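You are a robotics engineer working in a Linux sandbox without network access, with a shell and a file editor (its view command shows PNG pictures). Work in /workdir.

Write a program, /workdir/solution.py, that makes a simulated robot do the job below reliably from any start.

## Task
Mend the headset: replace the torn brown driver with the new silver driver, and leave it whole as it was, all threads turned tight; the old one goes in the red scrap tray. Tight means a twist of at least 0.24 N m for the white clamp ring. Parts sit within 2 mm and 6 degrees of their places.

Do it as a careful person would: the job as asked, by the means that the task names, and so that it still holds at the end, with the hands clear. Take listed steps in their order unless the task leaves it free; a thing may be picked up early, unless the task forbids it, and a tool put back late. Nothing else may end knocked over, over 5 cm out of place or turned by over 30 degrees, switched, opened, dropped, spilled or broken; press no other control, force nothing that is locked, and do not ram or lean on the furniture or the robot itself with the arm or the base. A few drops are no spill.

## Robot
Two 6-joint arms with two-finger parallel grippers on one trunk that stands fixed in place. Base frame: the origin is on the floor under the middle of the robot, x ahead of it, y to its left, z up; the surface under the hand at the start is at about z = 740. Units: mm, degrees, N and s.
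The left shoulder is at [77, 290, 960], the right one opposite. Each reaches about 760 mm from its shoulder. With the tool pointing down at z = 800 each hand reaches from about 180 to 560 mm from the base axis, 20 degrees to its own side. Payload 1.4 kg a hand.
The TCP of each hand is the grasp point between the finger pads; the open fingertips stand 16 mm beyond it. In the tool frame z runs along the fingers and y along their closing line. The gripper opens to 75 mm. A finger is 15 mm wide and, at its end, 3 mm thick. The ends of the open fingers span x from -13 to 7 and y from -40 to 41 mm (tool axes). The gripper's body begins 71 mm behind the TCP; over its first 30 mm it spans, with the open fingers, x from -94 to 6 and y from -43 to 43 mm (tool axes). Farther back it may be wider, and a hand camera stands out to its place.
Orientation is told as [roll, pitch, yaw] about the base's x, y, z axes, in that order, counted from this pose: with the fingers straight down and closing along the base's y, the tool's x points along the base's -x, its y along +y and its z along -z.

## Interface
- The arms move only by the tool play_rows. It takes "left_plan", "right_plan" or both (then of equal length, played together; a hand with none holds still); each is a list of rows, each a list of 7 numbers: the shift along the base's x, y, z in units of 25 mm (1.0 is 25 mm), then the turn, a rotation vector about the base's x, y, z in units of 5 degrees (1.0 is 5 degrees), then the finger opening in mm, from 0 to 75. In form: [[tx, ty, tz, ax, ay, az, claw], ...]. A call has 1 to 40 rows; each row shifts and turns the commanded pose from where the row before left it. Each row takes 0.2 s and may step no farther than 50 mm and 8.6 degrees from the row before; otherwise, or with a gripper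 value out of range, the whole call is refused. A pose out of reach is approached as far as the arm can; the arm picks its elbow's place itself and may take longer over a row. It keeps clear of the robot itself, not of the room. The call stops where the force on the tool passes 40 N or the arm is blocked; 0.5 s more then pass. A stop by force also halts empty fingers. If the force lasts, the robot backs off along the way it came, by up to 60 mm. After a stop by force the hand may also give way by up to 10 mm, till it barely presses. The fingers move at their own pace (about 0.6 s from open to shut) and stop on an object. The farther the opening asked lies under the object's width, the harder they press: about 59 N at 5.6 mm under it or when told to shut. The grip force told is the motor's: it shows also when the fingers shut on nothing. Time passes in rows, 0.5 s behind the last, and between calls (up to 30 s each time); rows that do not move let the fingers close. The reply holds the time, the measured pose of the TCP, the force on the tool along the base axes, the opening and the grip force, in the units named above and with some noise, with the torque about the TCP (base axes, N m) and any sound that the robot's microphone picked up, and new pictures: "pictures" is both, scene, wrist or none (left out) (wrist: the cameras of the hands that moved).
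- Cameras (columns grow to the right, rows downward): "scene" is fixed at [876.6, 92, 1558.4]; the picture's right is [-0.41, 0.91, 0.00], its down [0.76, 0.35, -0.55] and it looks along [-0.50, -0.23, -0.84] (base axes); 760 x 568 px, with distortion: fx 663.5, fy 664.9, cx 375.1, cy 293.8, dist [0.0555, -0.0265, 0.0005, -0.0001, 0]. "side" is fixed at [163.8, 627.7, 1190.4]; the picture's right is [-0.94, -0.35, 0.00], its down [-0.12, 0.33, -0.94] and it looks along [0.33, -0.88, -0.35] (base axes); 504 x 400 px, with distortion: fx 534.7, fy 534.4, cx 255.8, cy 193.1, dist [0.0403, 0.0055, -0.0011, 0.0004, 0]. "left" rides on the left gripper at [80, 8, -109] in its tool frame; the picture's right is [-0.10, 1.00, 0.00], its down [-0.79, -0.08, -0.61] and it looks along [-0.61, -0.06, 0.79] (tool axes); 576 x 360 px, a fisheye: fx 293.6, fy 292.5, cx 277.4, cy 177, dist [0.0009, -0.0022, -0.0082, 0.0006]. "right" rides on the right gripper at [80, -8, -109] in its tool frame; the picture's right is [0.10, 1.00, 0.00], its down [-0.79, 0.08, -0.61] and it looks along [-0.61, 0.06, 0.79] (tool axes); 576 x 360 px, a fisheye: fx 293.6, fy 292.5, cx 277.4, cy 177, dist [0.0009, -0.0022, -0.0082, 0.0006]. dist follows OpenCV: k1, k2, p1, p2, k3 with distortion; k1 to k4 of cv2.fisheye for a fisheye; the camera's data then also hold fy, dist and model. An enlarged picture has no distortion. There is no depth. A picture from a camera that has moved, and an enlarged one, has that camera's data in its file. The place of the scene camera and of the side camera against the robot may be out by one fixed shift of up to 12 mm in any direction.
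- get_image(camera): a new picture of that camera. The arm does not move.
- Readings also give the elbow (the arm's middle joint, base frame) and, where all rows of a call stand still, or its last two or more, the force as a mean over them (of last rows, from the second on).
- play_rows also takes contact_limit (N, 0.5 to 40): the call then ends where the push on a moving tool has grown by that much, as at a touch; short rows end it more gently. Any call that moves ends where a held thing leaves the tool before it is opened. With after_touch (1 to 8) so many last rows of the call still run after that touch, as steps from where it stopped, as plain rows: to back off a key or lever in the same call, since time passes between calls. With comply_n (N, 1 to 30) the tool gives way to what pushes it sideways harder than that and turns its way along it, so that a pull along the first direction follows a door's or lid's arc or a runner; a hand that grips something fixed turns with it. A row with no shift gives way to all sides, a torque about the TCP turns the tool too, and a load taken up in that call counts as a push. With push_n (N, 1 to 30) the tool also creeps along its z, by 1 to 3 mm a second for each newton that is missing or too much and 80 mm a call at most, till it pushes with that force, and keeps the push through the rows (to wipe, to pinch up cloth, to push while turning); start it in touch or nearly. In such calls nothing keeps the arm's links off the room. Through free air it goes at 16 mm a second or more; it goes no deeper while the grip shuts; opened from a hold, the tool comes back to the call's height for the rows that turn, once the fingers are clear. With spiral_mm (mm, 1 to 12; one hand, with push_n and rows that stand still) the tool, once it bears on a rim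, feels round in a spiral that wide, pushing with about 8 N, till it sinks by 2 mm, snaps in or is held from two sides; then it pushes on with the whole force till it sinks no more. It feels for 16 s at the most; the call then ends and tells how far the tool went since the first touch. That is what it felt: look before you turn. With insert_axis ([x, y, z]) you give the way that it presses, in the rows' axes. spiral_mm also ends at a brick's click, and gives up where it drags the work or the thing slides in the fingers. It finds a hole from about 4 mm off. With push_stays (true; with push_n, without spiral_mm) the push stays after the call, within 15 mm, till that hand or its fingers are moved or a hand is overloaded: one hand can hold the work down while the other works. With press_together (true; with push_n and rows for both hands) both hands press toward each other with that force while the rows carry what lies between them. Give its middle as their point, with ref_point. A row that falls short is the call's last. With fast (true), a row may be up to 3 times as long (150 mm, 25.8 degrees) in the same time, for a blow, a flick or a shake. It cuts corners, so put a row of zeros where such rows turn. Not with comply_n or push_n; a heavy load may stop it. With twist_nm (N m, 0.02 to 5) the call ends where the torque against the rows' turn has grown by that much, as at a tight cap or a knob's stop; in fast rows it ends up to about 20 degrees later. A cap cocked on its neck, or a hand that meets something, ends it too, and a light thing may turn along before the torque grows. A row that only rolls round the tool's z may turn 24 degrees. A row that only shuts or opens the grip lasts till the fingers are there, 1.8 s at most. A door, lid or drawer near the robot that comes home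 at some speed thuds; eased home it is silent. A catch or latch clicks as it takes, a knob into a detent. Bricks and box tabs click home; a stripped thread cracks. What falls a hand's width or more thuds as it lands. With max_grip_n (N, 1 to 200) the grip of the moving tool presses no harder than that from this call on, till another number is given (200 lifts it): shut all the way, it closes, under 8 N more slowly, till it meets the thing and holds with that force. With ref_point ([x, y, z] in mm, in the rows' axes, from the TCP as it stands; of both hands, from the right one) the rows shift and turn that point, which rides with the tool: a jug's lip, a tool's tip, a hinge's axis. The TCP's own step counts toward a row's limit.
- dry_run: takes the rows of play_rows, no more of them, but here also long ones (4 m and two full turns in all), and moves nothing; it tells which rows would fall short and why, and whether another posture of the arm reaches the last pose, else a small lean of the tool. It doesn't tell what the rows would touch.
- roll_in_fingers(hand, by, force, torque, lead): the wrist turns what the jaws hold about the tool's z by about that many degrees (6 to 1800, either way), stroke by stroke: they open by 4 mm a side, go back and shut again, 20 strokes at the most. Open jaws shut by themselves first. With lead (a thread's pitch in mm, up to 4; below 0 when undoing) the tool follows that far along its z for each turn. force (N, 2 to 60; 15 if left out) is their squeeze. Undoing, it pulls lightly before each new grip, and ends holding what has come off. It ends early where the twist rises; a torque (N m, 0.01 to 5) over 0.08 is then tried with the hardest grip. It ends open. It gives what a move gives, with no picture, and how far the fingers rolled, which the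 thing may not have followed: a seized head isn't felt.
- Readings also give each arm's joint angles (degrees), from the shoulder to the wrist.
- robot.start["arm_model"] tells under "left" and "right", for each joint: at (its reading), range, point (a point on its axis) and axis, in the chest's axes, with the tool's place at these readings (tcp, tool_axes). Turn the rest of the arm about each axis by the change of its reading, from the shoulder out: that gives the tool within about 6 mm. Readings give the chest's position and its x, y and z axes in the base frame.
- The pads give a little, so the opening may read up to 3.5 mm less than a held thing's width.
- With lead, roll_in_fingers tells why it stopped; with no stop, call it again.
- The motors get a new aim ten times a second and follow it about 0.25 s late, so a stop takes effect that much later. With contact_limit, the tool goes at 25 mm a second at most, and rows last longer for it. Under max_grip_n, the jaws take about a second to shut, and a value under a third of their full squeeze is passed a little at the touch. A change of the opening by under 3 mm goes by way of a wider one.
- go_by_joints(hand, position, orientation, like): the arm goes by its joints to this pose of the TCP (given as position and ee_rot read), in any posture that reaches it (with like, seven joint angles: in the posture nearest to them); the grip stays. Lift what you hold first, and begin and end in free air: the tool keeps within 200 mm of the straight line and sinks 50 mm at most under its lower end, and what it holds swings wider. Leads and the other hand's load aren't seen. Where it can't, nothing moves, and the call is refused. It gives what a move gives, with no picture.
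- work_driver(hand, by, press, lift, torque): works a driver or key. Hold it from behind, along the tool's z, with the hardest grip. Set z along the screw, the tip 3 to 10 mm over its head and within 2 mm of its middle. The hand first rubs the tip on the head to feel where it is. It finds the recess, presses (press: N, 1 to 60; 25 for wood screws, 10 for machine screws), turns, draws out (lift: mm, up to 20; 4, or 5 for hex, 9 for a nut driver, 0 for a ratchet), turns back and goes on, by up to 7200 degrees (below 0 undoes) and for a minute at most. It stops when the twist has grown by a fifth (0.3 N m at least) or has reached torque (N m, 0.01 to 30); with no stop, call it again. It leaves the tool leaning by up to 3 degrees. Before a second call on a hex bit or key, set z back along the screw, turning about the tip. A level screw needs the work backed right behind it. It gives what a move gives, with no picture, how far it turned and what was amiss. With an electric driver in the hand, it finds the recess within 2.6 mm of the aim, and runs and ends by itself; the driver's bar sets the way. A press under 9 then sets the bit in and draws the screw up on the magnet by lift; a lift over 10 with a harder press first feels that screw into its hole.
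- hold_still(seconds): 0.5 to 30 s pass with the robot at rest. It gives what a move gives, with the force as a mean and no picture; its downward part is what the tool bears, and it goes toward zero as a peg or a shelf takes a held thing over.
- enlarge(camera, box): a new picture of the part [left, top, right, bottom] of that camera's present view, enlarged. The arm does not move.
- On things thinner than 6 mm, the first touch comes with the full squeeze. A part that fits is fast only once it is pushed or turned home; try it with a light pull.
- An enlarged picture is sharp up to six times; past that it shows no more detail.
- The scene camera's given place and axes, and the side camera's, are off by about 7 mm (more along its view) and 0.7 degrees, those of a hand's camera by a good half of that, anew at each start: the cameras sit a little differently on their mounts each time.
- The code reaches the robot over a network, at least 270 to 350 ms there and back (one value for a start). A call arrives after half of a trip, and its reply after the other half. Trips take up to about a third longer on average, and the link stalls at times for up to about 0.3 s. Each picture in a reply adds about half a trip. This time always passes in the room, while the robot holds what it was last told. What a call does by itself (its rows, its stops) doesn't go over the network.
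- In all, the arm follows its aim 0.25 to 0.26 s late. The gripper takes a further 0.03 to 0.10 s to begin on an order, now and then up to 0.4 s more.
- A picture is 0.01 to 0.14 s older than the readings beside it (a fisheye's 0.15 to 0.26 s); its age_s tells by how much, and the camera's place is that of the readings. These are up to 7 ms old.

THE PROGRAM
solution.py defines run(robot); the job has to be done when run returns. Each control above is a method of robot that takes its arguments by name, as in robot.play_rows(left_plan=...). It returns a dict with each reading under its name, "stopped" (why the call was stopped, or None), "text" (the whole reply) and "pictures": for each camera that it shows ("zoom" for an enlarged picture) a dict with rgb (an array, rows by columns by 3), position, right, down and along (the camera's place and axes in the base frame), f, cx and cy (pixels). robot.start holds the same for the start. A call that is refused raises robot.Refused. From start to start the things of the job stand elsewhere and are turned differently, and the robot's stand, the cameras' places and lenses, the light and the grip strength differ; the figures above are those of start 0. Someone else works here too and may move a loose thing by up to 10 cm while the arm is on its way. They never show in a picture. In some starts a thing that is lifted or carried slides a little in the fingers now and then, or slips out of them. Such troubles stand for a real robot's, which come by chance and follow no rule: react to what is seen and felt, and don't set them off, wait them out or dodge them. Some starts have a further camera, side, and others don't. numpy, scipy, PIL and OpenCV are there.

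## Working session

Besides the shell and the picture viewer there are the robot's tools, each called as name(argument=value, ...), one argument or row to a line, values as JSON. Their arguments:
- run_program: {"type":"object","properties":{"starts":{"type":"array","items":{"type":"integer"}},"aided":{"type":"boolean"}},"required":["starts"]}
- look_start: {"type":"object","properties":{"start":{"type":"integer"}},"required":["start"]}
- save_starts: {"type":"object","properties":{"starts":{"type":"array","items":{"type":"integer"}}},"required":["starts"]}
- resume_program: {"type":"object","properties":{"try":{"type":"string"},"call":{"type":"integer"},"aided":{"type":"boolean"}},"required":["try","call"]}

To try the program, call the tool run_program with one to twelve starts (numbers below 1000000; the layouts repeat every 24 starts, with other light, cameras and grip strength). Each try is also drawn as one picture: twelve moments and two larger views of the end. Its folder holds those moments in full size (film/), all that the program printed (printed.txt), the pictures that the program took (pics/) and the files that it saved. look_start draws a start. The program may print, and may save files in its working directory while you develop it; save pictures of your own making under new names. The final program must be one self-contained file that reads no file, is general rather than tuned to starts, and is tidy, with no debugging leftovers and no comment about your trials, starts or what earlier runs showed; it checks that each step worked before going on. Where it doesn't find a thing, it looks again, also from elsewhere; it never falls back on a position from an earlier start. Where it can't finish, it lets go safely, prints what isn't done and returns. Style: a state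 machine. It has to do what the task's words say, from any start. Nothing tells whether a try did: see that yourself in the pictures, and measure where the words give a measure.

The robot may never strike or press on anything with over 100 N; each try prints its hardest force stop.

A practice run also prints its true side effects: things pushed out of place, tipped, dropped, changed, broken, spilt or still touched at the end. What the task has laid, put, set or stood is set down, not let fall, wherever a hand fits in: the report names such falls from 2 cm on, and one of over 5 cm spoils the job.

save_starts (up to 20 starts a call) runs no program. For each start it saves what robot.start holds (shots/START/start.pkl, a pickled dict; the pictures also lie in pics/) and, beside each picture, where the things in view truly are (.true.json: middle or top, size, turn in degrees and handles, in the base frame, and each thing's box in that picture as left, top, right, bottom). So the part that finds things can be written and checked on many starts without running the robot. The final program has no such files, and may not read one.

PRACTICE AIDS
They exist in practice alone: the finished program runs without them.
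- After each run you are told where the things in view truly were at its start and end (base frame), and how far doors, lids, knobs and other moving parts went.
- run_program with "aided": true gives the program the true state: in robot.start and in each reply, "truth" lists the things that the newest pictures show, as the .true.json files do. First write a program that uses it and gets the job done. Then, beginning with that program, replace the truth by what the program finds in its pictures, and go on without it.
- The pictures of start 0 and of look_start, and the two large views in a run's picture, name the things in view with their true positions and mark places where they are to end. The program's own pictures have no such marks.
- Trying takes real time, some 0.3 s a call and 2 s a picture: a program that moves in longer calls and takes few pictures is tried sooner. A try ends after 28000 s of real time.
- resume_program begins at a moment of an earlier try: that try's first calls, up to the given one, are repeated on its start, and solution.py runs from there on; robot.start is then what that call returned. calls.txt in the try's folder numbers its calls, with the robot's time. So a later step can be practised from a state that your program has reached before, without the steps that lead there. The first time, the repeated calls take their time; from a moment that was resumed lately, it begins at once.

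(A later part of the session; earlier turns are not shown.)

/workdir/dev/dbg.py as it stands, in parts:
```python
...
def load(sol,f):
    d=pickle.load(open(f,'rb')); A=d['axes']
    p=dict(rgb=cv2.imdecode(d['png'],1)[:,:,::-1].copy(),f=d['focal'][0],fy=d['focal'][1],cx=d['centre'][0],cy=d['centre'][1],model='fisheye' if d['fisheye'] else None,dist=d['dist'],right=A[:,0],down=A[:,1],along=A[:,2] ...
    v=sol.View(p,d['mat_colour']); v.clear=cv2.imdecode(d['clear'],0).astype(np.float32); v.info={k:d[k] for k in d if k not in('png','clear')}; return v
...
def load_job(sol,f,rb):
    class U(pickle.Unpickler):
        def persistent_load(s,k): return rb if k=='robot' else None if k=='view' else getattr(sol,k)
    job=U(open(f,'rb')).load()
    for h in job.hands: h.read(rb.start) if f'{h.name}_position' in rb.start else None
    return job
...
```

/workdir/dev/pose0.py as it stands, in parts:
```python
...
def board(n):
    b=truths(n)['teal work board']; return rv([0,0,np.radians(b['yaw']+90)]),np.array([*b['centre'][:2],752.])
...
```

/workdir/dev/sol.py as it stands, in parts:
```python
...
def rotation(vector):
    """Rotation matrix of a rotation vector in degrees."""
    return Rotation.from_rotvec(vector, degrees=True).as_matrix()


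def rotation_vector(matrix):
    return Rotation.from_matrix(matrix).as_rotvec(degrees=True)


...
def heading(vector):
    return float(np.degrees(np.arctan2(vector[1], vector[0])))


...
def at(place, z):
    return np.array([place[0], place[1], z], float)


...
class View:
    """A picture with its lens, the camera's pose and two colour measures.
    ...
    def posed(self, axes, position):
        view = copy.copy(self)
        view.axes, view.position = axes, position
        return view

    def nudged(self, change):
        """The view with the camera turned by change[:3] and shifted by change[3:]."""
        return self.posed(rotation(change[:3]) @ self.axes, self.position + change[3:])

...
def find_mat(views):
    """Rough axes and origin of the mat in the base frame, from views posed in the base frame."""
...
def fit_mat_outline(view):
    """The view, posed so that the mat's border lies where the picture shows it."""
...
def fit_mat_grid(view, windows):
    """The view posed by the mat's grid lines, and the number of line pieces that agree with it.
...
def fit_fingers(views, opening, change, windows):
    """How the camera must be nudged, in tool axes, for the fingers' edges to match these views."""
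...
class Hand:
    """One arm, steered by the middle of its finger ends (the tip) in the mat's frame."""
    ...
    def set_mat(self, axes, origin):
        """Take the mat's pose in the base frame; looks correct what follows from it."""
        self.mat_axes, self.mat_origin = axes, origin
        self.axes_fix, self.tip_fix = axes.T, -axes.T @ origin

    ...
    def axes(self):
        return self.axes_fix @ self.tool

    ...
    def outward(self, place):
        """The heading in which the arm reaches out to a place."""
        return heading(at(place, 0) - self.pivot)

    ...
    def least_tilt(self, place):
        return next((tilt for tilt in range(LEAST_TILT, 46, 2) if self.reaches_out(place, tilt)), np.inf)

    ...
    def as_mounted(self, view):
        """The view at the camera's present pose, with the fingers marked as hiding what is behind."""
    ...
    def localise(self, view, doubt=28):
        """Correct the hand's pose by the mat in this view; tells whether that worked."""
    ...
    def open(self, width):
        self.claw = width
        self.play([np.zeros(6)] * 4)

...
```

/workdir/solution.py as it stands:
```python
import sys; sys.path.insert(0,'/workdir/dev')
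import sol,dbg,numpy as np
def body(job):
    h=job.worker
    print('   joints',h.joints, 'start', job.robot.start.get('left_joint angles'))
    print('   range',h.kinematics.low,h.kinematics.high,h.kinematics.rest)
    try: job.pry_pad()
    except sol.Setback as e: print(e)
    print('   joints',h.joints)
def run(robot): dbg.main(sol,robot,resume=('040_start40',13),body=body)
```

```bash
cd /workdir/runs; cat 041_start40/log.txt | cut -c1-1400; python3 - <<'E'
import sys; sys.path.insert(0,'/workdir/dev')
import sol,dbg,numpy as np
class R: start={}
job=dbg.load_job(sol,'/workdir/runs/040_start40/job_0013_loosen_pad.pk',R)
for h in job.hands:
    print(h.name,h.mat_axes,h.mat_origin,h.pivot,h.tip,h.tcp,h.joints)
    print(h.least_tilt(sol.at(job.cup,35)))
    print(h.kinematics.points,h.kinematics.axes,h.kinematics.tcp,h.kinematics.rest)
print(job.cup,job.tilt)
E
ls /workdir/shots
```

```text
   joints [1.1, -1.7, 0.0, 105.1, 73.9, 84.2, -28.6] start [1.1, -1.7, 0.0, 105.1, 73.9, 84.2, -28.6]
   range [-143.  -83.   42.  -83.    7. -113.] [168. 113. 170.  83. 173. 113.] [-34.5   4.8  99.7  75.1  90.6 -34. ]
    TEXT t: 28.0 | left_position: [546.6, 137.5, 867.4] | left_ee_rot: [0.3, -10.2, -23.8] | left_force: [-1.0, 0.6, 1.0] | left_wrist_torque: [-0.04, 0.0, -0.04] | left_gripper_width: 42.1 | left_finger_force: 0.1 | left_joint angles: [18.7, 71.4, 0.0, 16.8, 81.6, 89.4, -5.0] | left_elbow: [317.1, 212.0, 1043.3] | left hand out of reach, approached as far as the arm can: row 17 (row 17: the arm can't take that pose from this posture; short by 8.0 mm and 0.0 degrees) | right_position: [298.8, -266.0, 982.7] | right_ee_rot: [0.7, -10.4, 35.9] | right_force: [1.5, 1.3, 1.1] | right_wrist_torque: [-0.03, 0.03, 0.0] | right_gripper_width: 74.8 | right_finger_force: 0.0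 | right_joint angles: [9.1, -6.5, 0.0, 109.1, 68.4, 84.7, -26.5] | right_elbow: [50.8, -302.2, 1222.1] | left joints allow a turn about the tool's z of: [110.0, -120.0] | chest position: [0.2, 0.0, 959.9] | chest axes: [[1.0, 0.0, 0.0], [0.0, 1.0, 0.0], [0.0, 0.0, 1.0]]
the left arm was stopped: out of reach
   joints [18.7, 72.3, 0.0, 17.0, 82.5, 89.3, -5.0]
left [[ 1. -0.  0.]
 [ 0.  1.  0.]
 [ 0.  0.  1.]] [485.1  59.9 753.8] [-424.1  241.5  165.2] [-184.1  228.3  216.9] [297.6 299.6 982.7] [1.2, -1.8, 0.0, 105.1, 73.8, 84.3, -28.6]
18
[[  60.2  300.   919. ]
 [  76.7  311.3  959.9]
 [  94.7  323.7 1223. ]
 [ 302.5  466.6 1220.1]
 [ 335.6  489.4 1146.4]
 [ 303.1  467.5 1110.8]] [[ 0.   0.  -1. ]
 [-0.6  0.8  0. ]
 [-0.6  0.8  0. ]
 [-0.6  0.8  0. ]
 [ 0.8  0.6  0. ]
 [-0.  -0.   1. ]] [259.2 468.9 979.7] [-34.5   4.8  99.7  75.1  90.6 -34. ]
right [[ 1. -0.  0.]
 [ 0.  1.  0.]
 [ 0.  0.  1.]] [485.1  59.9 753.8] [-426.  -358.5  165.2] [-185.8 -328.6  215.3] [ 299.  -265.5  982.7] [9.2, -6.3, 0.0, 109.0, 68.5, 84.7, -26.6]
38
[[  60.2 -300.   919. ]
 [  75.3 -286.9  959.9]
 [ 112.  -255.  1219.4]
 [ 301.   -91.1 1251.7]
 [ 331.1  -65.1 1177.8]
 [ 301.1  -90.8 1142.4]] [[ 0.   0.   1. ]
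 [-0.7  0.8  0. ]
 [-0.7  0.8  0. ]
 [-0.7  0.8  0. ]
 [-0.8 -0.7 -0. ]
 [-0.   0.  -1. ]] [ 256.8  -90.  1011.5] [40.9 10.6 85.8 83.4 89.6 40.7]
[62.5 30.9  0. ] 18
0
1
10
11
12
13
14
15
16
17
18
19
2
20
21
22
23
24
25
26
27
28
29
3
30
31
32
33
34
35
36
37
38
39
4
5
6
7
8
9
```

View /workdir/runs/041_start40/film.png

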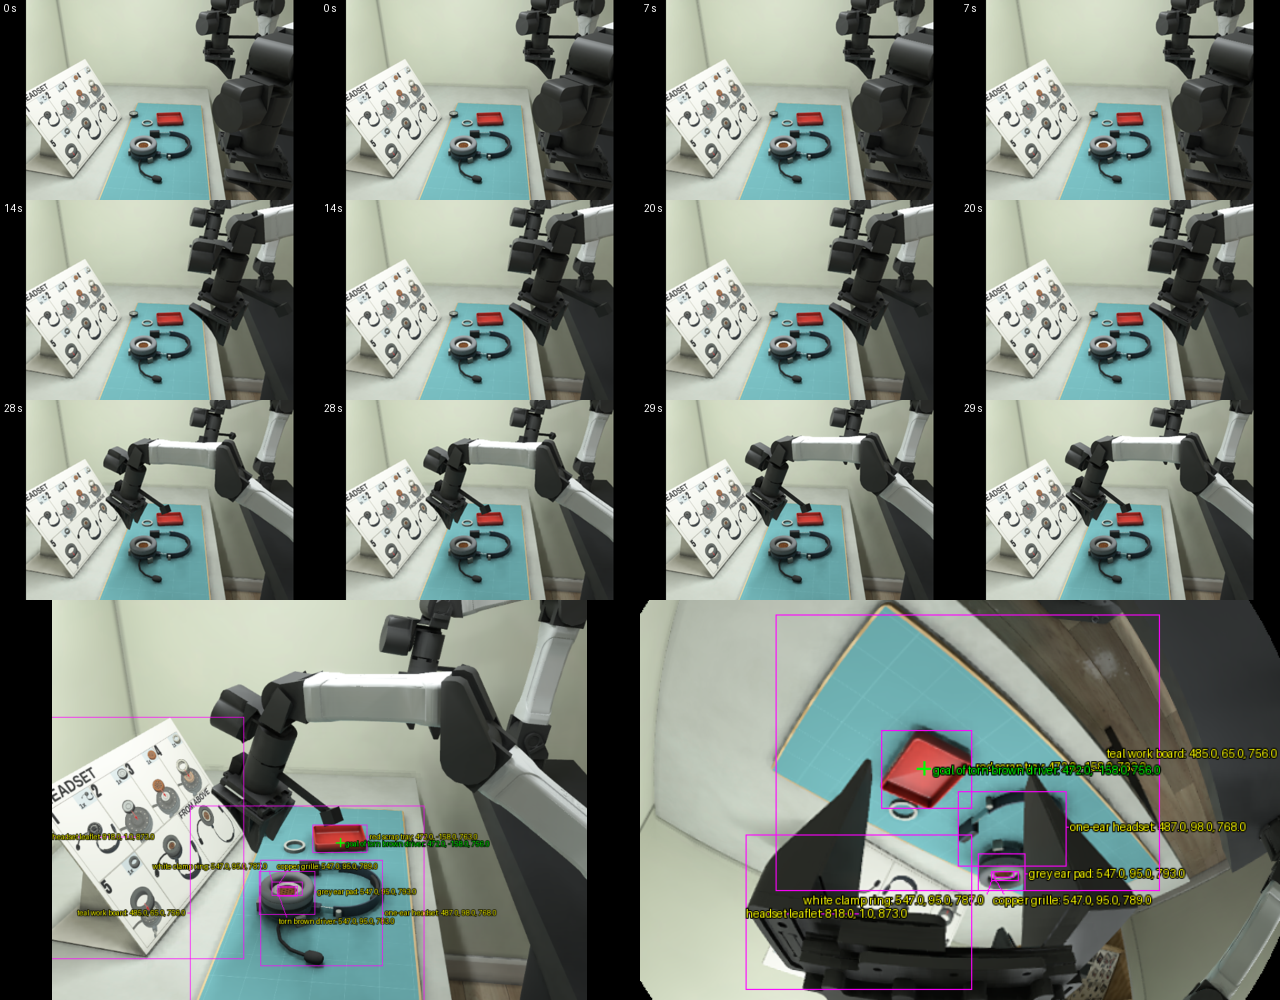

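```bash
cd /workdir/dev; cat lib1.py | head -40; cat > t_err.py <<'E'
import sol,pickle,numpy as np
from sol import *
from lib1 import board
from multiprocessing import Pool
np.set_printoptions(precision=1,suppress=True,linewidth=200)
def one(n):
    st=pickle.load(open(f'/workdir/shots/{n}/start.pkl','rb'))
    class R: start=st
    Rb,O=board(n); out=[]
    for name in('left','right'):
        h=Hand(R,name,[]); h.set_mat(Rb,O)
        wide = h.view.posed(h.mount_axes, h.mount_place)
        m=wide.nudged(fit_fingers([wide], h.opening, np.zeros(6), (20, 12, 6, 3, 2))); h.mount_axes,h.mount_place=m.axes,m.position
        t,a=h.tip,h.axes; ok=h.localise(h.view,80)
        arm=rotation([0,0,h.outward(t)])
        out.append(f"{name[0]} {ok} d={arm.T@(h.tip-t)} r={arm.T@rotation_vector(h.axes@a.T)} head={h.outward(t):.0f}")
    return f"{n:2d} "+' | '.join(out)
for l in Pool(2).map(one,range(40)): print(l)
E
timeout 550 python3 t_err.py
```

```text
from fing import *
import fing
FP=np.array([[7.39,0,10.68],[-3.74,0,10.46],[7.64,7.5,-16.94],[7.44,2.83,10.0],[-28.13,0,-18.37],[7.99,16.02,-38.02]])+[-0.4,0,4.0]
TIP=np.array([1.5,0,14.5])
CUP=np.array([62.,30,0])
def rvd(R): return np.degrees(Rot.from_matrix(R).as_rotvec())
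class Hand(Arm):
    """dev hand: p,R read (base); bp,bR true in board frame; the controlled point is the middle of the finger ends"""
    def __init__(s,robot,hand,Rb,O,state=None):
        super().__init__(robot,hand); s.Rb=Rb; s.O=O; s.log=[]
        s.Rm=CAMR[hand]; s.tm=CAMT[hand].copy(); s.dR=np.eye(3); s.dp=np.zeros(3); s.first=True
        if state: s.__dict__.update(state)
    def state(s): return {k:getattr(s,k) for k in ('Rm','tm','dR','dp','first','cp','cR','claw','gR','gp','log')}
    def save(s,name): pickle.dump(s.state(),open(name+'_'+s.h+'.pkl','wb')); print('SAVED',name,'t',s.r.get('t'),'call',getattr(s.rb,'n',None))
    @property
    def bR(s): return s.Rb.T@s.dR@s.R
    @property
    def tip(s): return s.Rb.T@(s.p+s.R@TIP+s.dp-s.O)
    def campose(s): return s.bR@s.Rm, s.tip+s.bR@(s.tm-TIP)
    def calib(s):
        r=s.rb.get_image(camera=s.h); c=r['pictures'][s.h]; w=s.w
        x,q=fitcam([(c,w)],s.h,segs(FP),wins=(20,12,6,3,2)); cs=[]
        for sg in (-1,1):
            cc=withpose(c,rv(x[:3])@CAMR[s.h],CAMT[s.h]+x[3:])
            cs.append((zoom(s.rb,s.h,cc,np.array([2,sg*(w/2+3),-3.]),55),w))
        x,q=fitcam(cs,s.h,segs(FP),x,wins=(2,1,1)); s.Rm=rv(x[:3])@CAMR[s.h]; s.tm=CAMT[s.h]+x[3:]
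        print('calib',s.h,np.degrees(x[:3]),x[3:],q)
    def look(s,tag='look',c=None):
        if c is None:
            r=s.rows([[0,0,0,0,0,0,s.claw]],pictures='wrist'); c=r['pictures'][s.h]
        old=s.tip; R,t=s.campose()
        if s.first: R,t=coarse(c,R,t); s.first=False
        else: R,t,q=fine([c],R,t,wins=(12,8))
        R,t,q=fine([c],R,t)
        bR=R@s.Rm.T; tip=t-bR@(s.tm-TIP)
        s.dR=s.Rb@bR@s.R.T; s.dp=s.Rb@tip+s.O-(s.p+s.R@TIP); s.c=withpose(c,R,t)
        print(f"{tag} tip={tip.round(1)} rpy={to_rpy(bR).round(1)} dp={s.dp.round(1)} n={q[1]}")
        s.log.append((s.q,s.p,s.R,tip,bR,s.F)); return s.c
    def zoom(s,P,half,name=None):
        R,t=s.campose(); z=zoom(s.rb,s.h,withpose(s.c,R,t),np.array(P,float),half,name); z=withpose(z,R,t)
 0 l True d=[ 1.8 -5.2 -0.8] r=[-0.5 -3.  -0.7] head=-34 | r True d=[-1.7 -8.9 -1.1] r=[-2.8  2.9  1.4] head=36
 1 l True d=[-0.4  3.7 -0.2] r=[1.1 0.8 2.5] head=-30 | r True d=[-0.6 -2.  -0.6] r=[-1.2  0.6 -4.6] head=32
 2 l True d=[ 2.6 -1.8  1.3] r=[-2.  -2.4  1.5] head=-60 | r True d=[ 5.6  3.4 -0.1] r=[-3.1 -2.8  4.4] head=2
 3 l True d=[-1.5 -1.8 -0.8] r=[ 0.3  0.9 -0.3] head=52 | r True d=[ 1.3  1.7 -3.1] r=[-1.4 -0.5  1.2] head=51
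 4 l True d=[-0.4  1.5  1.2] r=[-0.2  0.1  2.7] head=-14 | r True d=[-2.2 -6.4 -3. ] r=[-1.6  1.7  2.8] head=51
 5 l True d=[ 2.1 -1.9 -0.3] r=[ 0.8 -4.   1.4] head=-16 | r True d=[-5.1 -4.7 -2. ] r=[1.8 2.1 1.4] head=51
 6 l True d=[ 0.6  2.2 -0.1] r=[ 1.8 -1.  -1.4] head=-16 | r True d=[-0.2 -5.  -1.4] r=[-3.7  0.8  4.1] head=51
 7 l True d=[2.  0.3 0.1] r=[ 2.1 -3.6 -1.1] head=-12 | r True d=[-1.7 -6.3 -2.9] r=[-1.5  2.  -6. ] head=54
 8 l True d=[ 1.3 -1.2  0.3] r=[ 1.4 -3.9 -1.5] head=-19 | r True d=[ -5.  -11.9  -1.9] r=[-0.1  5.   0.6] head=38
 9 l True d=[1.2 1.4 0.2] r=[ 1.6 -2.  -0.3] head=-14 | r True d=[ 0.4  0.3 -1.2] r=[-1.   0.2 -0.4] head=51
10 l True d=[0.  4.7 0.3] r=[ 0.7  2.4 -0.4] head=-17 | r True d=[ 2.3  5.8 -0.7] r=[ 0.8 -2.3 -2.4] head=35
11 l True d=[-1.4  0.5 -1.4] r=[ 0.6 -0.7  1. ] head=47 | r True d=[-2.9 -7.5 -1.3] r=[-0.9  2.  -1.7] head=49
12 l True d=[ 1.6  0.9 -0.7] r=[ 2.5 -3.1 -1.3] head=-14 | r True d=[ 0.6 -0.9  0. ] r=[-0.7 -0.3 -2.6] head=38
13 l True d=[ 20.1 -33.5  -0.3] r=[1.8 3.7 0.2] head=-29 | r True d=[-2.3 -4.8 -0.5] r=[-0.2  1.8  2. ] head=38
14 l True d=[ 1.2 -0.1 -0.5] r=[-1.9 -0.9  0.8] head=40 | r True d=[ 2.4  7.5 -0.8] r=[ 0.8 -3.6 -1.8] head=32
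15 l True d=[-1.6  4.9  0. ] r=[ 1.   1.2 -0.4] head=-35 | r True d=[1.5 4.3 1.7] r=[ 2.1 -3.4 -3.2] head=18
16 l True d=[  7.1 -13.2   1.9] r=[-3.3 -5.9 -0.1] head=-30 | r True d=[ 1.   0.2 -1. ] r=[-0.9 -0.9  1. ] head=38
17 l True d=[-0.8  0.1 -0.2] r=[ 0.3 -0.4 -2.5] head=42 | r True d=[0.9 0.2 0.1] r=[-0.9 -0.3  2.8] head=37
18 l True d=[ 0.5 -2.6 -0.7] r=[-1.2 -1.3  2.9] head=-33 | r True d=[ 0.4 -0.7 -0.4] r=[-0.5 -0.2  3. ] head=35
19 l True d=[ 1.2 -3.7 -1. ] r=[-0.9 -3.5  0.8] head=-16 | r True d=[ -5.8 -14.1  -3.8] r=[-4.   4.3  1.5] head=51
20 l True d=[-0.4  6.5 -1.8] r=[ 2.8  1.1 -1.1] head=-31 | r True d=[ 1.8  1.2 -0.4] r=[-1.  -1.2 -2.3] head=35
21 l True d=[-1.   3.2  0.6] r=[-0.5  1.4 -0.7] head=-20 | r True d=[-1.  -4.2 -1.6] r=[-1.8  1.4  0.9] head=37
22 l True d=[ 6.  -8.4 -0.8] r=[ 1.6 -5.   3. ] head=-32 | r True d=[-2.4 -8.2 -0.9] r=[-1.6  2.6  0.6] head=38
23 l True d=[ 5.8  6.3 -1.3] r=[-1.8 -3.4  0.6] head=47 | r True d=[-1.5 -4.8 -1.3] r=[-1.3  1.   1.7] head=48
24 l True d=[ 3.   2.8 -1.4] r=[-2.1 -2.7 -0. ] head=42 | r True d=[-1.4 -8.9 -0.3] r=[-2.8  2.9  1.5] head=33
25 l True d=[-0.4  4.3  0.2] r=[1.2 0.7 2.5] head=-34 | r True d=[-0.7 -2.9 -0.2] r=[-1.2  0.7 -4.7] head=37
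26 l True d=[ 1.6 -1.9  0.4] r=[-2.2 -2.1  1.5] head=-60 | r True d=[ 6.2  3.5 -1. ] r=[-2.8 -2.9  5. ] head=5
27 l True d=[0.4 2.1 0.1] r=[ 0.8  0.6 -0.7] head=-1 | r True d=[ 0.8  1.  -2.4] r=[-1.2 -0.5  1.2] head=49
28 l True d=[-0.1  1.4  0.4] r=[-0.1  0.3  2.9] head=-12 | r True d=[-2.4 -5.6 -2.2] r=[-1.4  1.7  2.9] head=50
29 l True d=[ 1.9 -1.5 -0.4] r=[ 0.7 -4.   1.2] head=-12 | r True d=[-5.1 -4.6 -1.7] r=[1.7 2.2 1.3] head=51
30 l True d=[ 1.3  3.1 -1.6] r=[ 0.1 -0.3 -1.7] head=52 | r True d=[-0.4 -5.7 -1.4] r=[-3.6  0.7  4.4] head=49
31 l True d=[ 1.8  0.2 -0.3] r=[ 2.3 -3.8 -1. ] head=-12 | r True d=[-1.8 -6.  -1.7] r=[-1.7  1.6 -5.7] head=51
32 l True d=[ 1.6 -3.2 -0.5] r=[ 1.8 -4.  -1.4] head=-29 | r True d=[ -8.7 -15.3  -2.7] r=[-0.   5.2  0.7] head=51
33 l True d=[1.5 1.5 0.3] r=[ 1.8 -1.7  0.2] head=-12 | r True d=[-0.  -0.  -1.8] r=[-1.3  0.4 -1. ] head=50
34 l True d=[-0.1  4.7  0.6] r=[ 0.7  2.5 -0.3] head=-16 | r True d=[ 3.5  7.  -1.3] r=[ 0.5 -2.5 -2. ] head=49
35 l True d=[0.4 2.3 0.3] r=[ 1.6 -0.5  1.1] head=-20 | r True d=[-3.1 -6.5 -0.9] r=[-0.9  2.4 -2.2] head=49
36 l True d=[ 3.4  7.6 -2.4] r=[ 0.5 -2.7 -1.6] head=46 | r True d=[ 0.5 -0.7 -0.4] r=[-0.5 -0.1 -2.6] head=36
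37 l True d=[-1.2  6.7  0.2] r=[1.9 3.5 0.2] head=-16 | r True d=[-3.7 -6.2 -1.8] r=[-0.4  1.8  2.2] head=50
38 l True d=[ 0.9 -1.4  0.3] r=[-0.6 -1.1  0.7] head=-33 | r True d=[ 2.7  7.3 -0.8] r=[ 0.9 -3.7 -1.3] head=34
39 l True d=[-1.5  5.5 -0.5] r=[ 1.   1.4 -0.3] head=-36 | r True d=[1.7 7.5 1.6] r=[ 2.1 -3.7 -2.9] head=32
```

```bash
cd /workdir/dev; sed -i "s/'040_start40',13/'040_start27',14/" /workdir/solution.py; cat > t_loc.py <<'E'
import sol,pickle,numpy as np,sys
from sol import *
from lib1 import board
from multiprocessing import Pool
np.set_printoptions(precision=1,suppress=True,linewidth=200)
def one(n):
    st=pickle.load(open(f'/workdir/shots/{n}/start.pkl','rb'))
    class R: start=st
    Rb,O=board(n); out=[]
    axes,origin=find_mat([View(st['pictures'][k]) for k in('scene','left','right')])
    out.append(f"mat {Rb.T@(origin-O)} {heading((Rb.T@axes)[:,0]):.1f}")
    for name in('left','right'):
        h=Hand(R,name,[]); h.set_mat(axes,origin)
        true=Rb.T@(h.view.position-O)
        guess=h.as_mounted(h.view)
        a=fit_mat_grid(guess, (24, 12, 6, 3, 2)); o=fit_mat_outline(guess); b=fit_mat_grid(o, (8, 5, 3, 2))
        out.append(f"{name[0]} {a[0].position-true} {a[1]} o{o.position-true} {b[0].position-true} {b[1]}"+(' <<<' if np.linalg.norm(a[0].position-b[0].position)>5 else ''))
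    return f"{n:2d} "+' | '.join(out)
for l in Pool(2).map(one,range(40)): print(l)
E
timeout 550 python3 t_loc.py
```

```text
 0 mat [-1. 33.  0.] 0.0 | l [-4.4 -5.4 -8.4] 534 o[-9.6 -7.9 -5.9] [-4.4 -5.4 -8.3] 518 | r [11.3 -2.6 -5.9] 646 o[ 5.1 -5.5 -7.1] [11.3 -2.6 -5.9] 648
 1 mat [-20.1  -6.1   0. ] 3.0 | l [ 6.3 -2.5 -0.6] 496 o[-1.5 -2.1  0.8] [ 6.2 -2.4 -0.7] 493 | r [ 1.4 54.6 -0.1] 574 o[-5.3  3.4 -0.2] [1.1 5.6 0.2] 630 <<<
 2 mat [-2.3  1.9  0. ] -0.0 | l [ 5.1  1.6 -0.7] 215 o[-16.    9.8   3.3] [ 4.8  1.7 -0.7] 217 | r [-0.1 -0.4 -8.6] 406 o[-5.5  1.6 -7. ] [-0.2 -0.5 -8.6] 407
 3 mat [-3.  5.  0.] 0.0 | l [-1.9  2.3  2.1] 380 o[-8.1  4.1  3.7] [-1.9  2.3  2. ] 377 | r [-2.5 -1.7 -0.3] 542 o[-7.4 -2.6  0.9] [-2.5 -1.6 -0.3] 546
 4 mat [-13.8   0.9   0. ] -6.0 | l [-2.2 -3.1  0.8] 594 o[-6.8 -1.2  2.7] [-2.3 -3.   0.7] 592 | r [52.  -4.7 -1. ] 478 o[-2.6 -4.   1.9] [ 2.6 -4.7 -0.7] 546 <<<
 5 mat [-17.  -1.   0.] 0.0 | l [  0.4  -3.2 -15.4] 584 o[ -4.2  -4.5 -13.8] [  0.4  -3.2 -15.4] 584 | r [42.2 -3.3  0.4] 266 o[ 7.4 -3.7  2. ] [11.3 -3.4  0.5] 556 <<<
 6 mat [-1. -3.  0.] 0.0 | l [-5.8 -1.6  3.6] 640 o[-10.1  -2.1   5. ] [-5.8 -1.6  3.6] 638 | r [ 2.1 -0.9 -5.4] 557 o[-2.2 -2.5 -4. ] [ 2.1 -0.9 -5.3] 566
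 7 mat [-18.4  14.1   0. ] 3.0 | l [ -1.6  -2.1 -17.8] 613 o[ -6.1  -2.4 -16.1] [ -1.6  -2.1 -17.8] 612 | r [-2.5  9.3  3.3] 519 o[-8.6  5.   0.8] [-2.6  9.3  3.3] 514
 8 mat [ 1. 15.  0.] 0.0 | l [-5.6 -3.8 -8.8] 621 o[-8.2  0.  -8.3] [-5.6 -3.8 -8.8] 622 | r [16.8 -4.5  7.4] 603 o[ 9.8 -6.7  7.2] [16.8 -4.4  7.4] 604
 9 mat [-3.  5.  0.] 0.0 | l [-8.8  0.8 -1.8] 551 o[-13.8   0.1  -0.6] [-8.7  0.8 -1.8] 541 | r [ 2.1  6.7 -6.9] 485 o[-3.2  5.  -6.2] [ 2.1  6.7 -6.9] 494
10 mat [  7. -25.   0.] 0.0 | l [4.1 2.4 3.8] 554 o[-1.   3.4  5.3] [4.1 2.4 3.7] 554 | r [-7.   5.  -0.8] 430 o[-11.8   3.7   1. ] [-7.   5.  -0.8] 428
11 mat [-7. -1.  0.] 0.0 | l [-0.8 -3.4 -0.3] 405 o[-4.1 -0.4  2.6] [-0.7 -3.3 -0.3] 405 | r [ 3.1  1.5 -4. ] 630 o[-1.9  0.5 -3.3] [ 3.2  1.5 -4. ] 628
12 mat [-8.7 -4.9  0. ] 3.0 | l [-2.5 -3.8 -4.8] 556 o[-7.7 -2.3 -4.6] [-2.6 -3.7 -4.9] 567 | r [-4.5  5.1 -0.7] 418 o[-10.8   2.3  -1.3] [-4.5  5.1 -0.9] 430
13 mat [21.3  4.2  0. ] -3.0 | l [  7.  -44.   -1.6] 503 o[ 0.3  3.1 -0.1] [ 6.9  4.6 -1.9] 515 <<< | r [ 1.8 -3.2  4.7] 564 o[-4.  -4.8  4.9] [ 1.8 -3.1  4.7] 569
14 mat [-14.1  -3.2   0. ] 3.0 | l [-9.5  0.9  0.5] 355 o[-13.7   3.7   9.2] [-9.6  0.8  0.4] 360 | r [-10.9   3.2  -1. ] 528 o[-15.1   3.3   1.6] [-10.9   3.3  -1. ] 528
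15 mat [ -1. -13.   0.] 0.0 | l [ 3.2  1.2 -4.2] 574 o[-2.2  0.9 -2.3] [ 3.2  1.1 -4.2] 576 | r [-6.4  3.9 -3. ] 495 o[-10.8   1.8  -2.4] [-6.5  3.9 -3.1] 497
16 mat [-11.   1.   0.] 0.0 | l [-9.7 44.6 -9.3] 433 o[-16.8  -5.7  -8.9] [-9.4 -4.7 -9.9] 474 <<< | r [-10.    1.5  -0.7] 585 o[-14.8   1.5   1.1] [-9.9  1.4 -0.7] 585
17 mat [ 1. -7.  0.] 0.0 | l [ 3.7  1.5 -5. ] 395 o[2.9 4.9 2.1] [ 3.7  1.5 -5. ] 395 | r [-3.2 -5.2  7.2] 682 o[-7.8 -6.5  8.6] [-3.3 -5.2  7.3] 681
18 mat [ 0.3 -3.4  0. ] -3.0 | l [-0.6  0.7 -2. ] 395 o[-5.9 -3.1  0.3] [-0.6  0.6 -2. ] 412 | r [-3.7 -3.3 -2. ] 579 o[-8.  -4.4 -0.7] [-3.6 -3.3 -2. ] 580
19 mat [-17.  29.   0.] 0.0 | l [-5.1  0.3 -5.2] 623 o[-9.9 -1.  -3.2] [-5.1  0.3 -5.2] 623 | r [ 9.1 -4.1 -7.1] 591 o[ 4.4 -7.4 -9.1] [ 9.1 -4.1 -7.1] 587
20 mat [-10.   -8.2   0. ] 3.0 | l [ 8.7  1.2 -2.8] 617 o[ 4.2  4.5 -1.7] [ 8.6  1.2 -2.8] 622 | r [-2.2  9.6 -6.9] 633 o[-5.5  8.9 -5.4] [-2.2  9.6 -7. ] 639
21 mat [ 7. -9.  0.] 0.0 | l [9.  8.6 2.6] 638 o[4.7 8.4 4.2] [9.  8.5 2.6] 637 | r [3.5 0.7 0.7] 551 o[-3.2 -2.6 -1. ] [3.5 0.6 0.6] 551
22 mat [-14.4  21.4   0. ] -3.0 | l [-15.5 -12.6  -6.9] 380 o[-21.9 -15.1  -5. ] [-15.5 -12.6  -6.8] 370 | r [ 6.7 -1.1  1.8] 613 o[ 1.8 -2.5  2.2] [ 6.6 -1.   1.8] 617
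23 mat [ 5. -1.  0.] 0.0 | l [-15.9   4.1  -3.9] 239 o[-23.1   7.4   6.5] [-15.9   4.1  -3.7] 237 | r [-0.3  1.6 -6.4] 520 o[-5.2  1.9 -4.5] [-0.3  1.6 -6.4] 520
24 mat [-9.  9.  0.] 0.0 | l [-9.5  7.6 -5.2] 341 o[-10.1  10.6   8.5] [-9.6  7.6 -5.3] 340 | r [ 5.8 -3.1  3.3] 658 o[ 0.9 -5.2  3.1] [ 5.8 -3.1  3.2] 658
25 mat [-9.  1.  0.] 0.0 | l [-7.5 -2.5  6.7] 419 o[-13.   -3.8   8.4] [-7.6 -2.6  6.7] 418 | r [ 0.6  4.8 -1.6] 528 o[-4.8  3.2 -1.4] [ 0.6  4.8 -1.5] 529
26 mat [-2.3 17.9  0. ] -0.0 | l [-6.7  3.2 -1.5] 344 o[-23.2  -2.1   1.3] [-6.7  3.2 -1.5] 347 | r [-4.2 -1.1 -4.9] 419 o[-9.3  0.1 -4.2] [-4.2 -1.1 -4.9] 418
27 mat [ 5. -3.  0.] 0.0 | l [ 6.7  1.2 -0.9] 532 o[0.5 0.8 0.9] [ 6.7  1.2 -0.9] 530 | r [-4.7 -0.6  0.5] 482 o[-10.   -1.4   2.3] [-4.7 -0.6  0.5] 478
28 mat [1.9 5.9 0. ] -3.0 | l [ 1.  -3.8  4.4] 599 o[-3.2 -4.1  6.4] [ 1.  -3.8  4.4] 596 | r [ 3.8 -2.7 -5.3] 527 o[-1.2 -2.5 -2.6] [ 3.8 -2.6 -5.3] 520
29 mat [-1. 15.  0.] 0.0 | l [-6.7 -4.  -5.4] 602 o[-9.6 -5.2 -1.5] [-6.7 -4.1 -5.4] 605 | r [12.1 -3.1 -5.5] 539 o[ 8.5 -4.3 -4.7] [12.1 -3.1 -5.5] 543
30 mat [ 0.3 11.4  0. ] -3.0 | l [-28.7   6.    0.7] 178 o[-7.1  5.2  7.2] [-1.7  4.7  2.9] 464 <<< | r [-2.1 -1.4 -8.7] 503 o[-6.7 -4.5 -9.4] [-2.1 -1.4 -8.8] 507
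31 mat [-17.5  -1.9   0. ] 3.0 | l [ -2.8  -6.3 -11.1] 615 o[-7.1 -6.1 -9.7] [ -2.9  -6.3 -11.1] 613 | r [ 2.2 57.5  2.9] 421 o[-3.9  4.9  1.3] [2.  8.  3.1] 424 <<<
32 mat [ 1. 23.  0.] 0.0 | l [-27.7  -1.7  -9.2] 302 o[-10.2  -1.1  -7.3] [-8.3 -2.3 -9.6] 647 <<< | r [ 7.4 -6.   4.1] 554 o[ 1.7 -8.7  4.2] [ 7.5 -6.   4.1] 555
33 mat [-11.  -3.   0.] 0.0 | l [-0.7  0.1 -0.7] 535 o[-5.9  1.1 -0.3] [-0.7  0.2 -0.7] 534 | r [-3.1  2.4 -1.9] 458 o[-8.2  1.3 -1.2] [-3.2  2.5 -1.9] 466
34 mat [  7. -17.   0.] 0.0 | l [ 7.  -0.9  7.1] 553 o[ 1.3 -1.1  8.7] [ 7.  -1.   7.2] 554 | r [-3.2  9.5 -8. ] 464 o[-7.7  8.2 -6.8] [-3.2  9.5 -8.1] 462
35 mat [ -7. -17.   0.] 0.0 | l [-4.7 -1.1 -0.6] 670 o[-5.7  5.8  0.5] [-4.7 -1.2 -0.6] 673 | r [ 4.1 51.5  2.4] 563 o[-3.1  1.1  3. ] [3.6 2.4 2.4] 608 <<<
36 mat [-0.7 -4.4  0. ] 3.0 | l [-6.5  3.7 -3.6] 354 o[-12.5   6.   -1.4] [-6.6  3.6 -3.7] 353 | r [-2.6  4.9  1.9] 523 o[-7.8  2.9  1.5] [-2.6  4.8  1.9] 523
37 mat [13.3  4.6  0. ] -3.0 | l [  2.5 -49.    8.6] 572 o[-3.6 -0.5  9.7] [2.1 0.  8.3] 623 <<< | r [-0.4 -9.2  7.1] 523 o[-4.8 -9.8  8.6] [-0.4 -9.2  7.1] 521
38 mat [-3.  1.  0.] 0.0 | l [-5.9  1.8 -0.9] 483 o[-11.7   2.   -0. ] [-5.9  1.8 -0.9] 485 | r [ -4.8 -44.2  -4. ] 439 o[-10.7   3.4  -4.2] [-4.8  5.8 -4.5] 464 <<<
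39 mat [ -0.7 -19.2   0. ] 3.0 | l [ 1.7 -4.7  5.2] 506 o[-3.4 -3.9  6.4] [ 1.7 -4.8  5.2] 507 | r [-6.6  3.1 -4.3] 490 o[-11.7   4.4  -0.6] [-6.6  3.1 -4.3] 488
```

resume_program(
  try="040_start27",
  call=14,
)

```text
start 27: the program ran to its end; ended at 62 s after 25 calls; force stops 0; side effects: hs grille is still touched; picture: runs/042_start27/film.png
truly, at the start (base frame, mm): new silver driver middle [506.0, 17.0, 760.0], turned 38.0 degrees; copper grille middle [547.0, 195.0, 789.0], turned -90.0 degrees; white clamp ring middle [547.0, 195.0, 787.0], turned -90.0 degrees; grey ear pad middle [547.0, 195.0, 793.0], turned -90.0 degrees; torn brown driver middle [547.0, 195.0, 783.0], turned -90.0 degrees; scrap top [445.0, -115.0, 756.0], turned -90.0 degrees; red scrap tray middle [445.0, -115.0, 763.0], turned -90.0 degrees; one-ear headset middle [487.0, 198.0, 768.0], turned -90.0 degrees; teal work board middle [485.0, 165.0, 756.0], turned -90.0 degrees
truly, at the end (base frame, mm): new silver driver middle [506.0, 17.0, 760.0], turned 38.0 degrees; copper grille middle [548.0, 194.0, 789.0], turned -88.0 degrees; white clamp ring middle [548.0, 194.0, 787.0], turned -86.0 degrees; grey ear pad middle [548.0, 195.0, 794.0], turned -90.0 degrees; torn brown driver middle [548.0, 194.0, 783.0], turned -89.0 degrees; scrap top [445.0, -115.0, 756.0], turned -90.0 degrees; one-ear headset middle [488.0, 197.0, 768.0], turned -90.0 degrees; teal work board middle [485.0, 165.0, 756.0], turned -90.0 degrees; headset leaflet middle [814.0, 130.0, 873.0], turned -80.0 degrees; red scrap tray middle [445.0, -115.0, 763.0], turned -90.0 degrees
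   joints [0.6, -9.1, 0.0, 111.6, 66.5, 83.6, -28.1] start [0.6, -9.1, 0.0, 111.6, 66.5, 83.6, -28.1]
   range [-143.  -83.   42.  -83.    7. -113.] [168. 113. 170.  83. 173. 113.] [ 1.2  8.2 88.1 83.4 90.3  1.2]
the left arm was stopped: out of reach
   joints [11.2, 55.5, 0.0, 60.6, 49.2, 96.6, -2.2]
```

```bash
cd /workdir/runs; cat 042_start27/log.txt | cut -c1-900
```

```text
   joints [0.6, -9.1, 0.0, 111.6, 66.5, 83.6, -28.1] start [0.6, -9.1, 0.0, 111.6, 66.5, 83.6, -28.1]
   range [-143.  -83.   42.  -83.    7. -113.] [168. 113. 170.  83. 173. 113.] [ 1.2  8.2 88.1 83.4 90.3  1.2]
    [17] look l  tip=[72.4 63.7 82.7] rpy=[ -0.3 -12.4 -12.4] jump=[ 0.8  2.2 -0.6] n=[273] w=41.9
      fit ear pad: guess=[63.2 30.3 58.7] top=[62.4 30.5 57.7] at_h=[61.7 31.  58.7] lean=0.3 q=0.86
    [24] descend () {'above': 20.800000000000004} ok=True steps=4 tip-goal=[ 0.3  0.  19.5]
    [25] look l  tip=[73.2 61.4 59.2] rpy=[  0.1 -12.3 -12.2] jump=[-0.2  0.  -0.2] n=[259] w=41.9
    [33] descend () {'stall': 4} ok=False steps=8 tip-goal=[ 0.2 -0.2  1.4]
    [35] shut 200 w=26.3 moved=[-0.2 -1.4  0.8] lag=[ 3.  -1.3 23.5]
    [36] HEARD 'pop'
    TEXT t: 61.3 | left_position: [556.3, 222.4, 813.3] | left_ee_rot: [7.1, -14.4, -13.5] | left_force: [0.3, -0.6, 0.4] | left_mean force: [1.7, -0.09, 0.73] | left_wrist_torque: [0.01, 0.03, 0.01] | left_gripper_width: 41.8 | left_finger_force: 0.0 | left_joint angles: [11.3, 55.5, 0.0, 60.6, 49.2, 96.6, -2.2] | left_elbow: [293.3, 255.0, 1110.0] | left hand out of reach, approached as far as the arm can: row 1 (row 1: the arm can't take that pose from this posture; short by 0.0 mm and 3.0 degrees) | right_position: [257.9, -165.6, 982.6] | right_ee_rot: [1.0, -11.3, 53.5] | right_force: [0.3, 0.5, 0.2] | right_mean force: [0.73, 0.97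, 0.53] | right_wrist_torque: [-0.01, 0.03, 0.0] | right_gripper_width: 74.9 | right_finger_force: 0.0 | right_joint angles: [34.3, -7.7, 0.0, 110.2, 67.1, 85.4, -18.8] | right_elbow: [50.0, -309.7, 1221.8] | left joints allow a turn about the tool's z of
the left arm was stopped: out of reach
   joints [11.2, 55.5, 0.0, 60.6, 49.2, 96.6, -2.2]
```

```bash
cd /workdir/runs; grep -E "look|stroke|==|shut" 040_start29/log.txt | cut -c1-150 | sed -n 1,48p
```

```text
    == get_bearings at call 0, t=0.0, real 00:31:22
    [5] look l  tip=[-84.7 124.3 209.7] rpy=[-0.3 -2.7  1.2] jump=[ 0.8 13.4 -1. ] n=[604, 599] w=75.1
    [7] look r  tip=[-168.1 -167.6  210.1] rpy=[0.1 2.8 1.5] jump=[-0.6  8.5 -1.8] n=[549, 548] w=74.9
    [10] look l  tip=[-133.7  180.6  217.3] rpy=[  0.4 -11.2 -29.6] jump=[-0.7  0.5  2.6] n=[488, 491] w=75.1
    [11] look r  tip=[-154.9 -323.5  212.6] rpy=[  0.2 -12.4  52.5] jump=[-2.8  6.1 -1.7] n=[371, 372] w=74.9
    [12] look l  tip=[-133.9  180.8  217.1] rpy=[  0.4 -11.3 -29.8] jump=[-0.   0.1 -0.1] n=[487, 486] w=75.1
    == loosen_pad at call 13, t=None, real 00:32:25
    [16] look l  tip=[76.3 58.3 82.7] rpy=[ -1.2 -12.6 -19.1] jump=[ 0.6 -2.   0.5] n=[296] w=41.9
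    [23] look l  tip=[77.1 59.6 61.1] rpy=[ -0.1 -12.2 -18.8] jump=[ 0.1 -0.2 -0.1] n=[275] w=41.9
    [33] shut 200 w=27.0 moved=[ 1.8 -1.6  1. ] lag=[ 5.2 -2.3 24.4]
    == take_pad_off at call 38, t=65.1, real 00:33:41
    [41] look l  tip=[75.5 64.6 75.7] rpy=[  0.6 -12.  -19.3] jump=[-0.7 -1.6 -0. ] n=[295] w=35.9
    [46] look l  tip=[77.8 64.2 67.7] rpy=[  0.6 -12.7 -19.3] jump=[ 0.3 -0.1  0.4] n=[272] w=35.9
    [57] shut 25 w=18.5 moved=[-0.2 -0.2 -0.3] lag=[ 0.6 -0.7  1.8]
    [58] look l  tip=[77.2 64.8 46. ] rpy=[  0.4 -12.8 -19.2] jump=[-0.1 -0.5 -0.3] n=[274] w=18.5
    [66] look l  tip=[74.3 67.1 53.4] rpy=[ -2.1 -11.7 -18.6] jump=[-0.1  1.2 -0.8] n=[264] w=18.4
    [73] look l  tip=[-62.4 142.4  41.9] rpy=[ -0.  -13.  -14.1] jump=[1.  1.  1.4] n=[459] w=18.4
    [78] look l  tip=[-66.4 145.3  27.4] rpy=[ -0.1 -11.9 -13.6] jump=[ 0.4  0.2 -0.4] n=[412] w=18.4
    == unscrew_ring at call 88, t=130.4, real 00:35:48
    [92] look l  tip=[62.5 29.8 63.7] rpy=[  0.6 -12.  -98.9] jump=[-2.9 -1.9 -0.7] n=[142] w=66.3
    [97] look l  tip=[63.4 29.2 49. ] rpy=[  0.6 -12.  -99. ] jump=[0.4 0.9 0.2] n=[126] w=66.3
    [105] shut 40 w=52.7 moved=[ 0.5  0.2 -0.5] lag=[1.2 0.7 0.2]
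    [111] stroke 1 angle=158 twists=[-0.07]
    [114] look l  tip=[65.  31.  66.1] rpy=[  0.8 -11.8 -99. ] jump=[-0.2  0.1 -0.3] n=[144] w=65.8
    [120] look l  tip=[63.2 29.5 48.5] rpy=[ -0.2 -11.8 -99.1] jump=[ 0.2  0.2 -0.1] n=[134] w=65.8
    [127] shut 40 w=52.6 moved=[ 0.3 -0.1 -0.1] lag=[0.4 1.  0.5]
    [133] stroke 1 angle=158 twists=[-0.08]
    [136] look l  tip=[64.7 29.7 67.6] rpy=[  0.6 -11.9 -98.7] jump=[ 0.2 -0.   0.5] n=[147] w=65.9
    [141] look l  tip=[63.5 29.4 48.7] rpy=[  0.6 -11.9 -98.8] jump=[ 0.  -0.  -0.2] n=[133] w=65.9
    [148] shut 40 w=52.8 moved=[ 1.3 -0.2 -0.3] lag=[-0.4  0.9 -0.4]
    [154] stroke 1 angle=159 twists=[-0.03]
    [157] look l  tip=[64.8 30.  67.8] rpy=[  0.6 -11.6 -99. ] jump=[-0.4 -0.2 -0.2] n=[146] w=65.7
    [163] look l  tip=[61.9 29.4 50.4] rpy=[  0.3 -11.9 -99. ] jump=[0.2 0.3 0.3] n=[136] w=65.7
    [170] shut 40 w=52.8 moved=[-0.9  0.5 -1.2] lag=[-0.3  0.9  0.8]
    [176] stroke 1 angle=159 twists=[-0.04]
    [179] look l  tip=[62.7 29.3 68.2] rpy=[  0.7 -11.8 -99. ] jump=[ 0.1 -0.2  0. ] n=[148] w=65.8
    [184] look l  tip=[61.5 29.3 50.4] rpy=[  0.7 -11.8 -99.1] jump=[ 0.1 -0.1 -0. ] n=[145] w=65.8
    [190] shut 40 w=52.2 moved=[ 0.3 -0.2 -0. ] lag=[ 0.3 -0.   1.5]
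    [196] stroke 1 angle=159 twists=[-0.03]
    == take_ring_off at call 196, t=324.6, real 00:40:51
    [199] look l  tip=[61.1 32.  62.5] rpy=[  0.4 -12.  -18.3] jump=[1.5 0.3 0.5] n=[326] w=65.6
    [205] look l  tip=[65.4 28.7 55.8] rpy=[ -0.2 -12.5 -19.3] jump=[ 0.3 -0.1 -0. ] n=[281] w=65.6
    [214] shut 30 w=52.0 moved=[-0.2 -0.  -0.1] lag=[-0.1  1.   0.9]
    [215] look l  tip=[61.3 29.7 36.6] rpy=[ -0.1 -12.5 -19.5] jump=[-0.4 -0.9 -0.3] n=[275] w=52.0
    [221] look l  tip=[58.8 30.6 40.7] rpy=[ -0.2 -12.  -19.5] jump=[ 0.1  0.7 -0.2] n=[300] w=52.0
    == unscrew_ring at call 251, t=393.4, real 00:42:44
    [254] look l  tip=[59.7 30.4 67.9] rpy=[  1.5 -11.7 -98.8] jump=[-1.7  0.3  0.2] n=[151] w=65.8
    [261] look l  tip=[62.2 27.2 48.4] rpy=[  0.6 -12.  -99.7] jump=[-0.3 -1.  -0.3] n=[133] w=65.8
```

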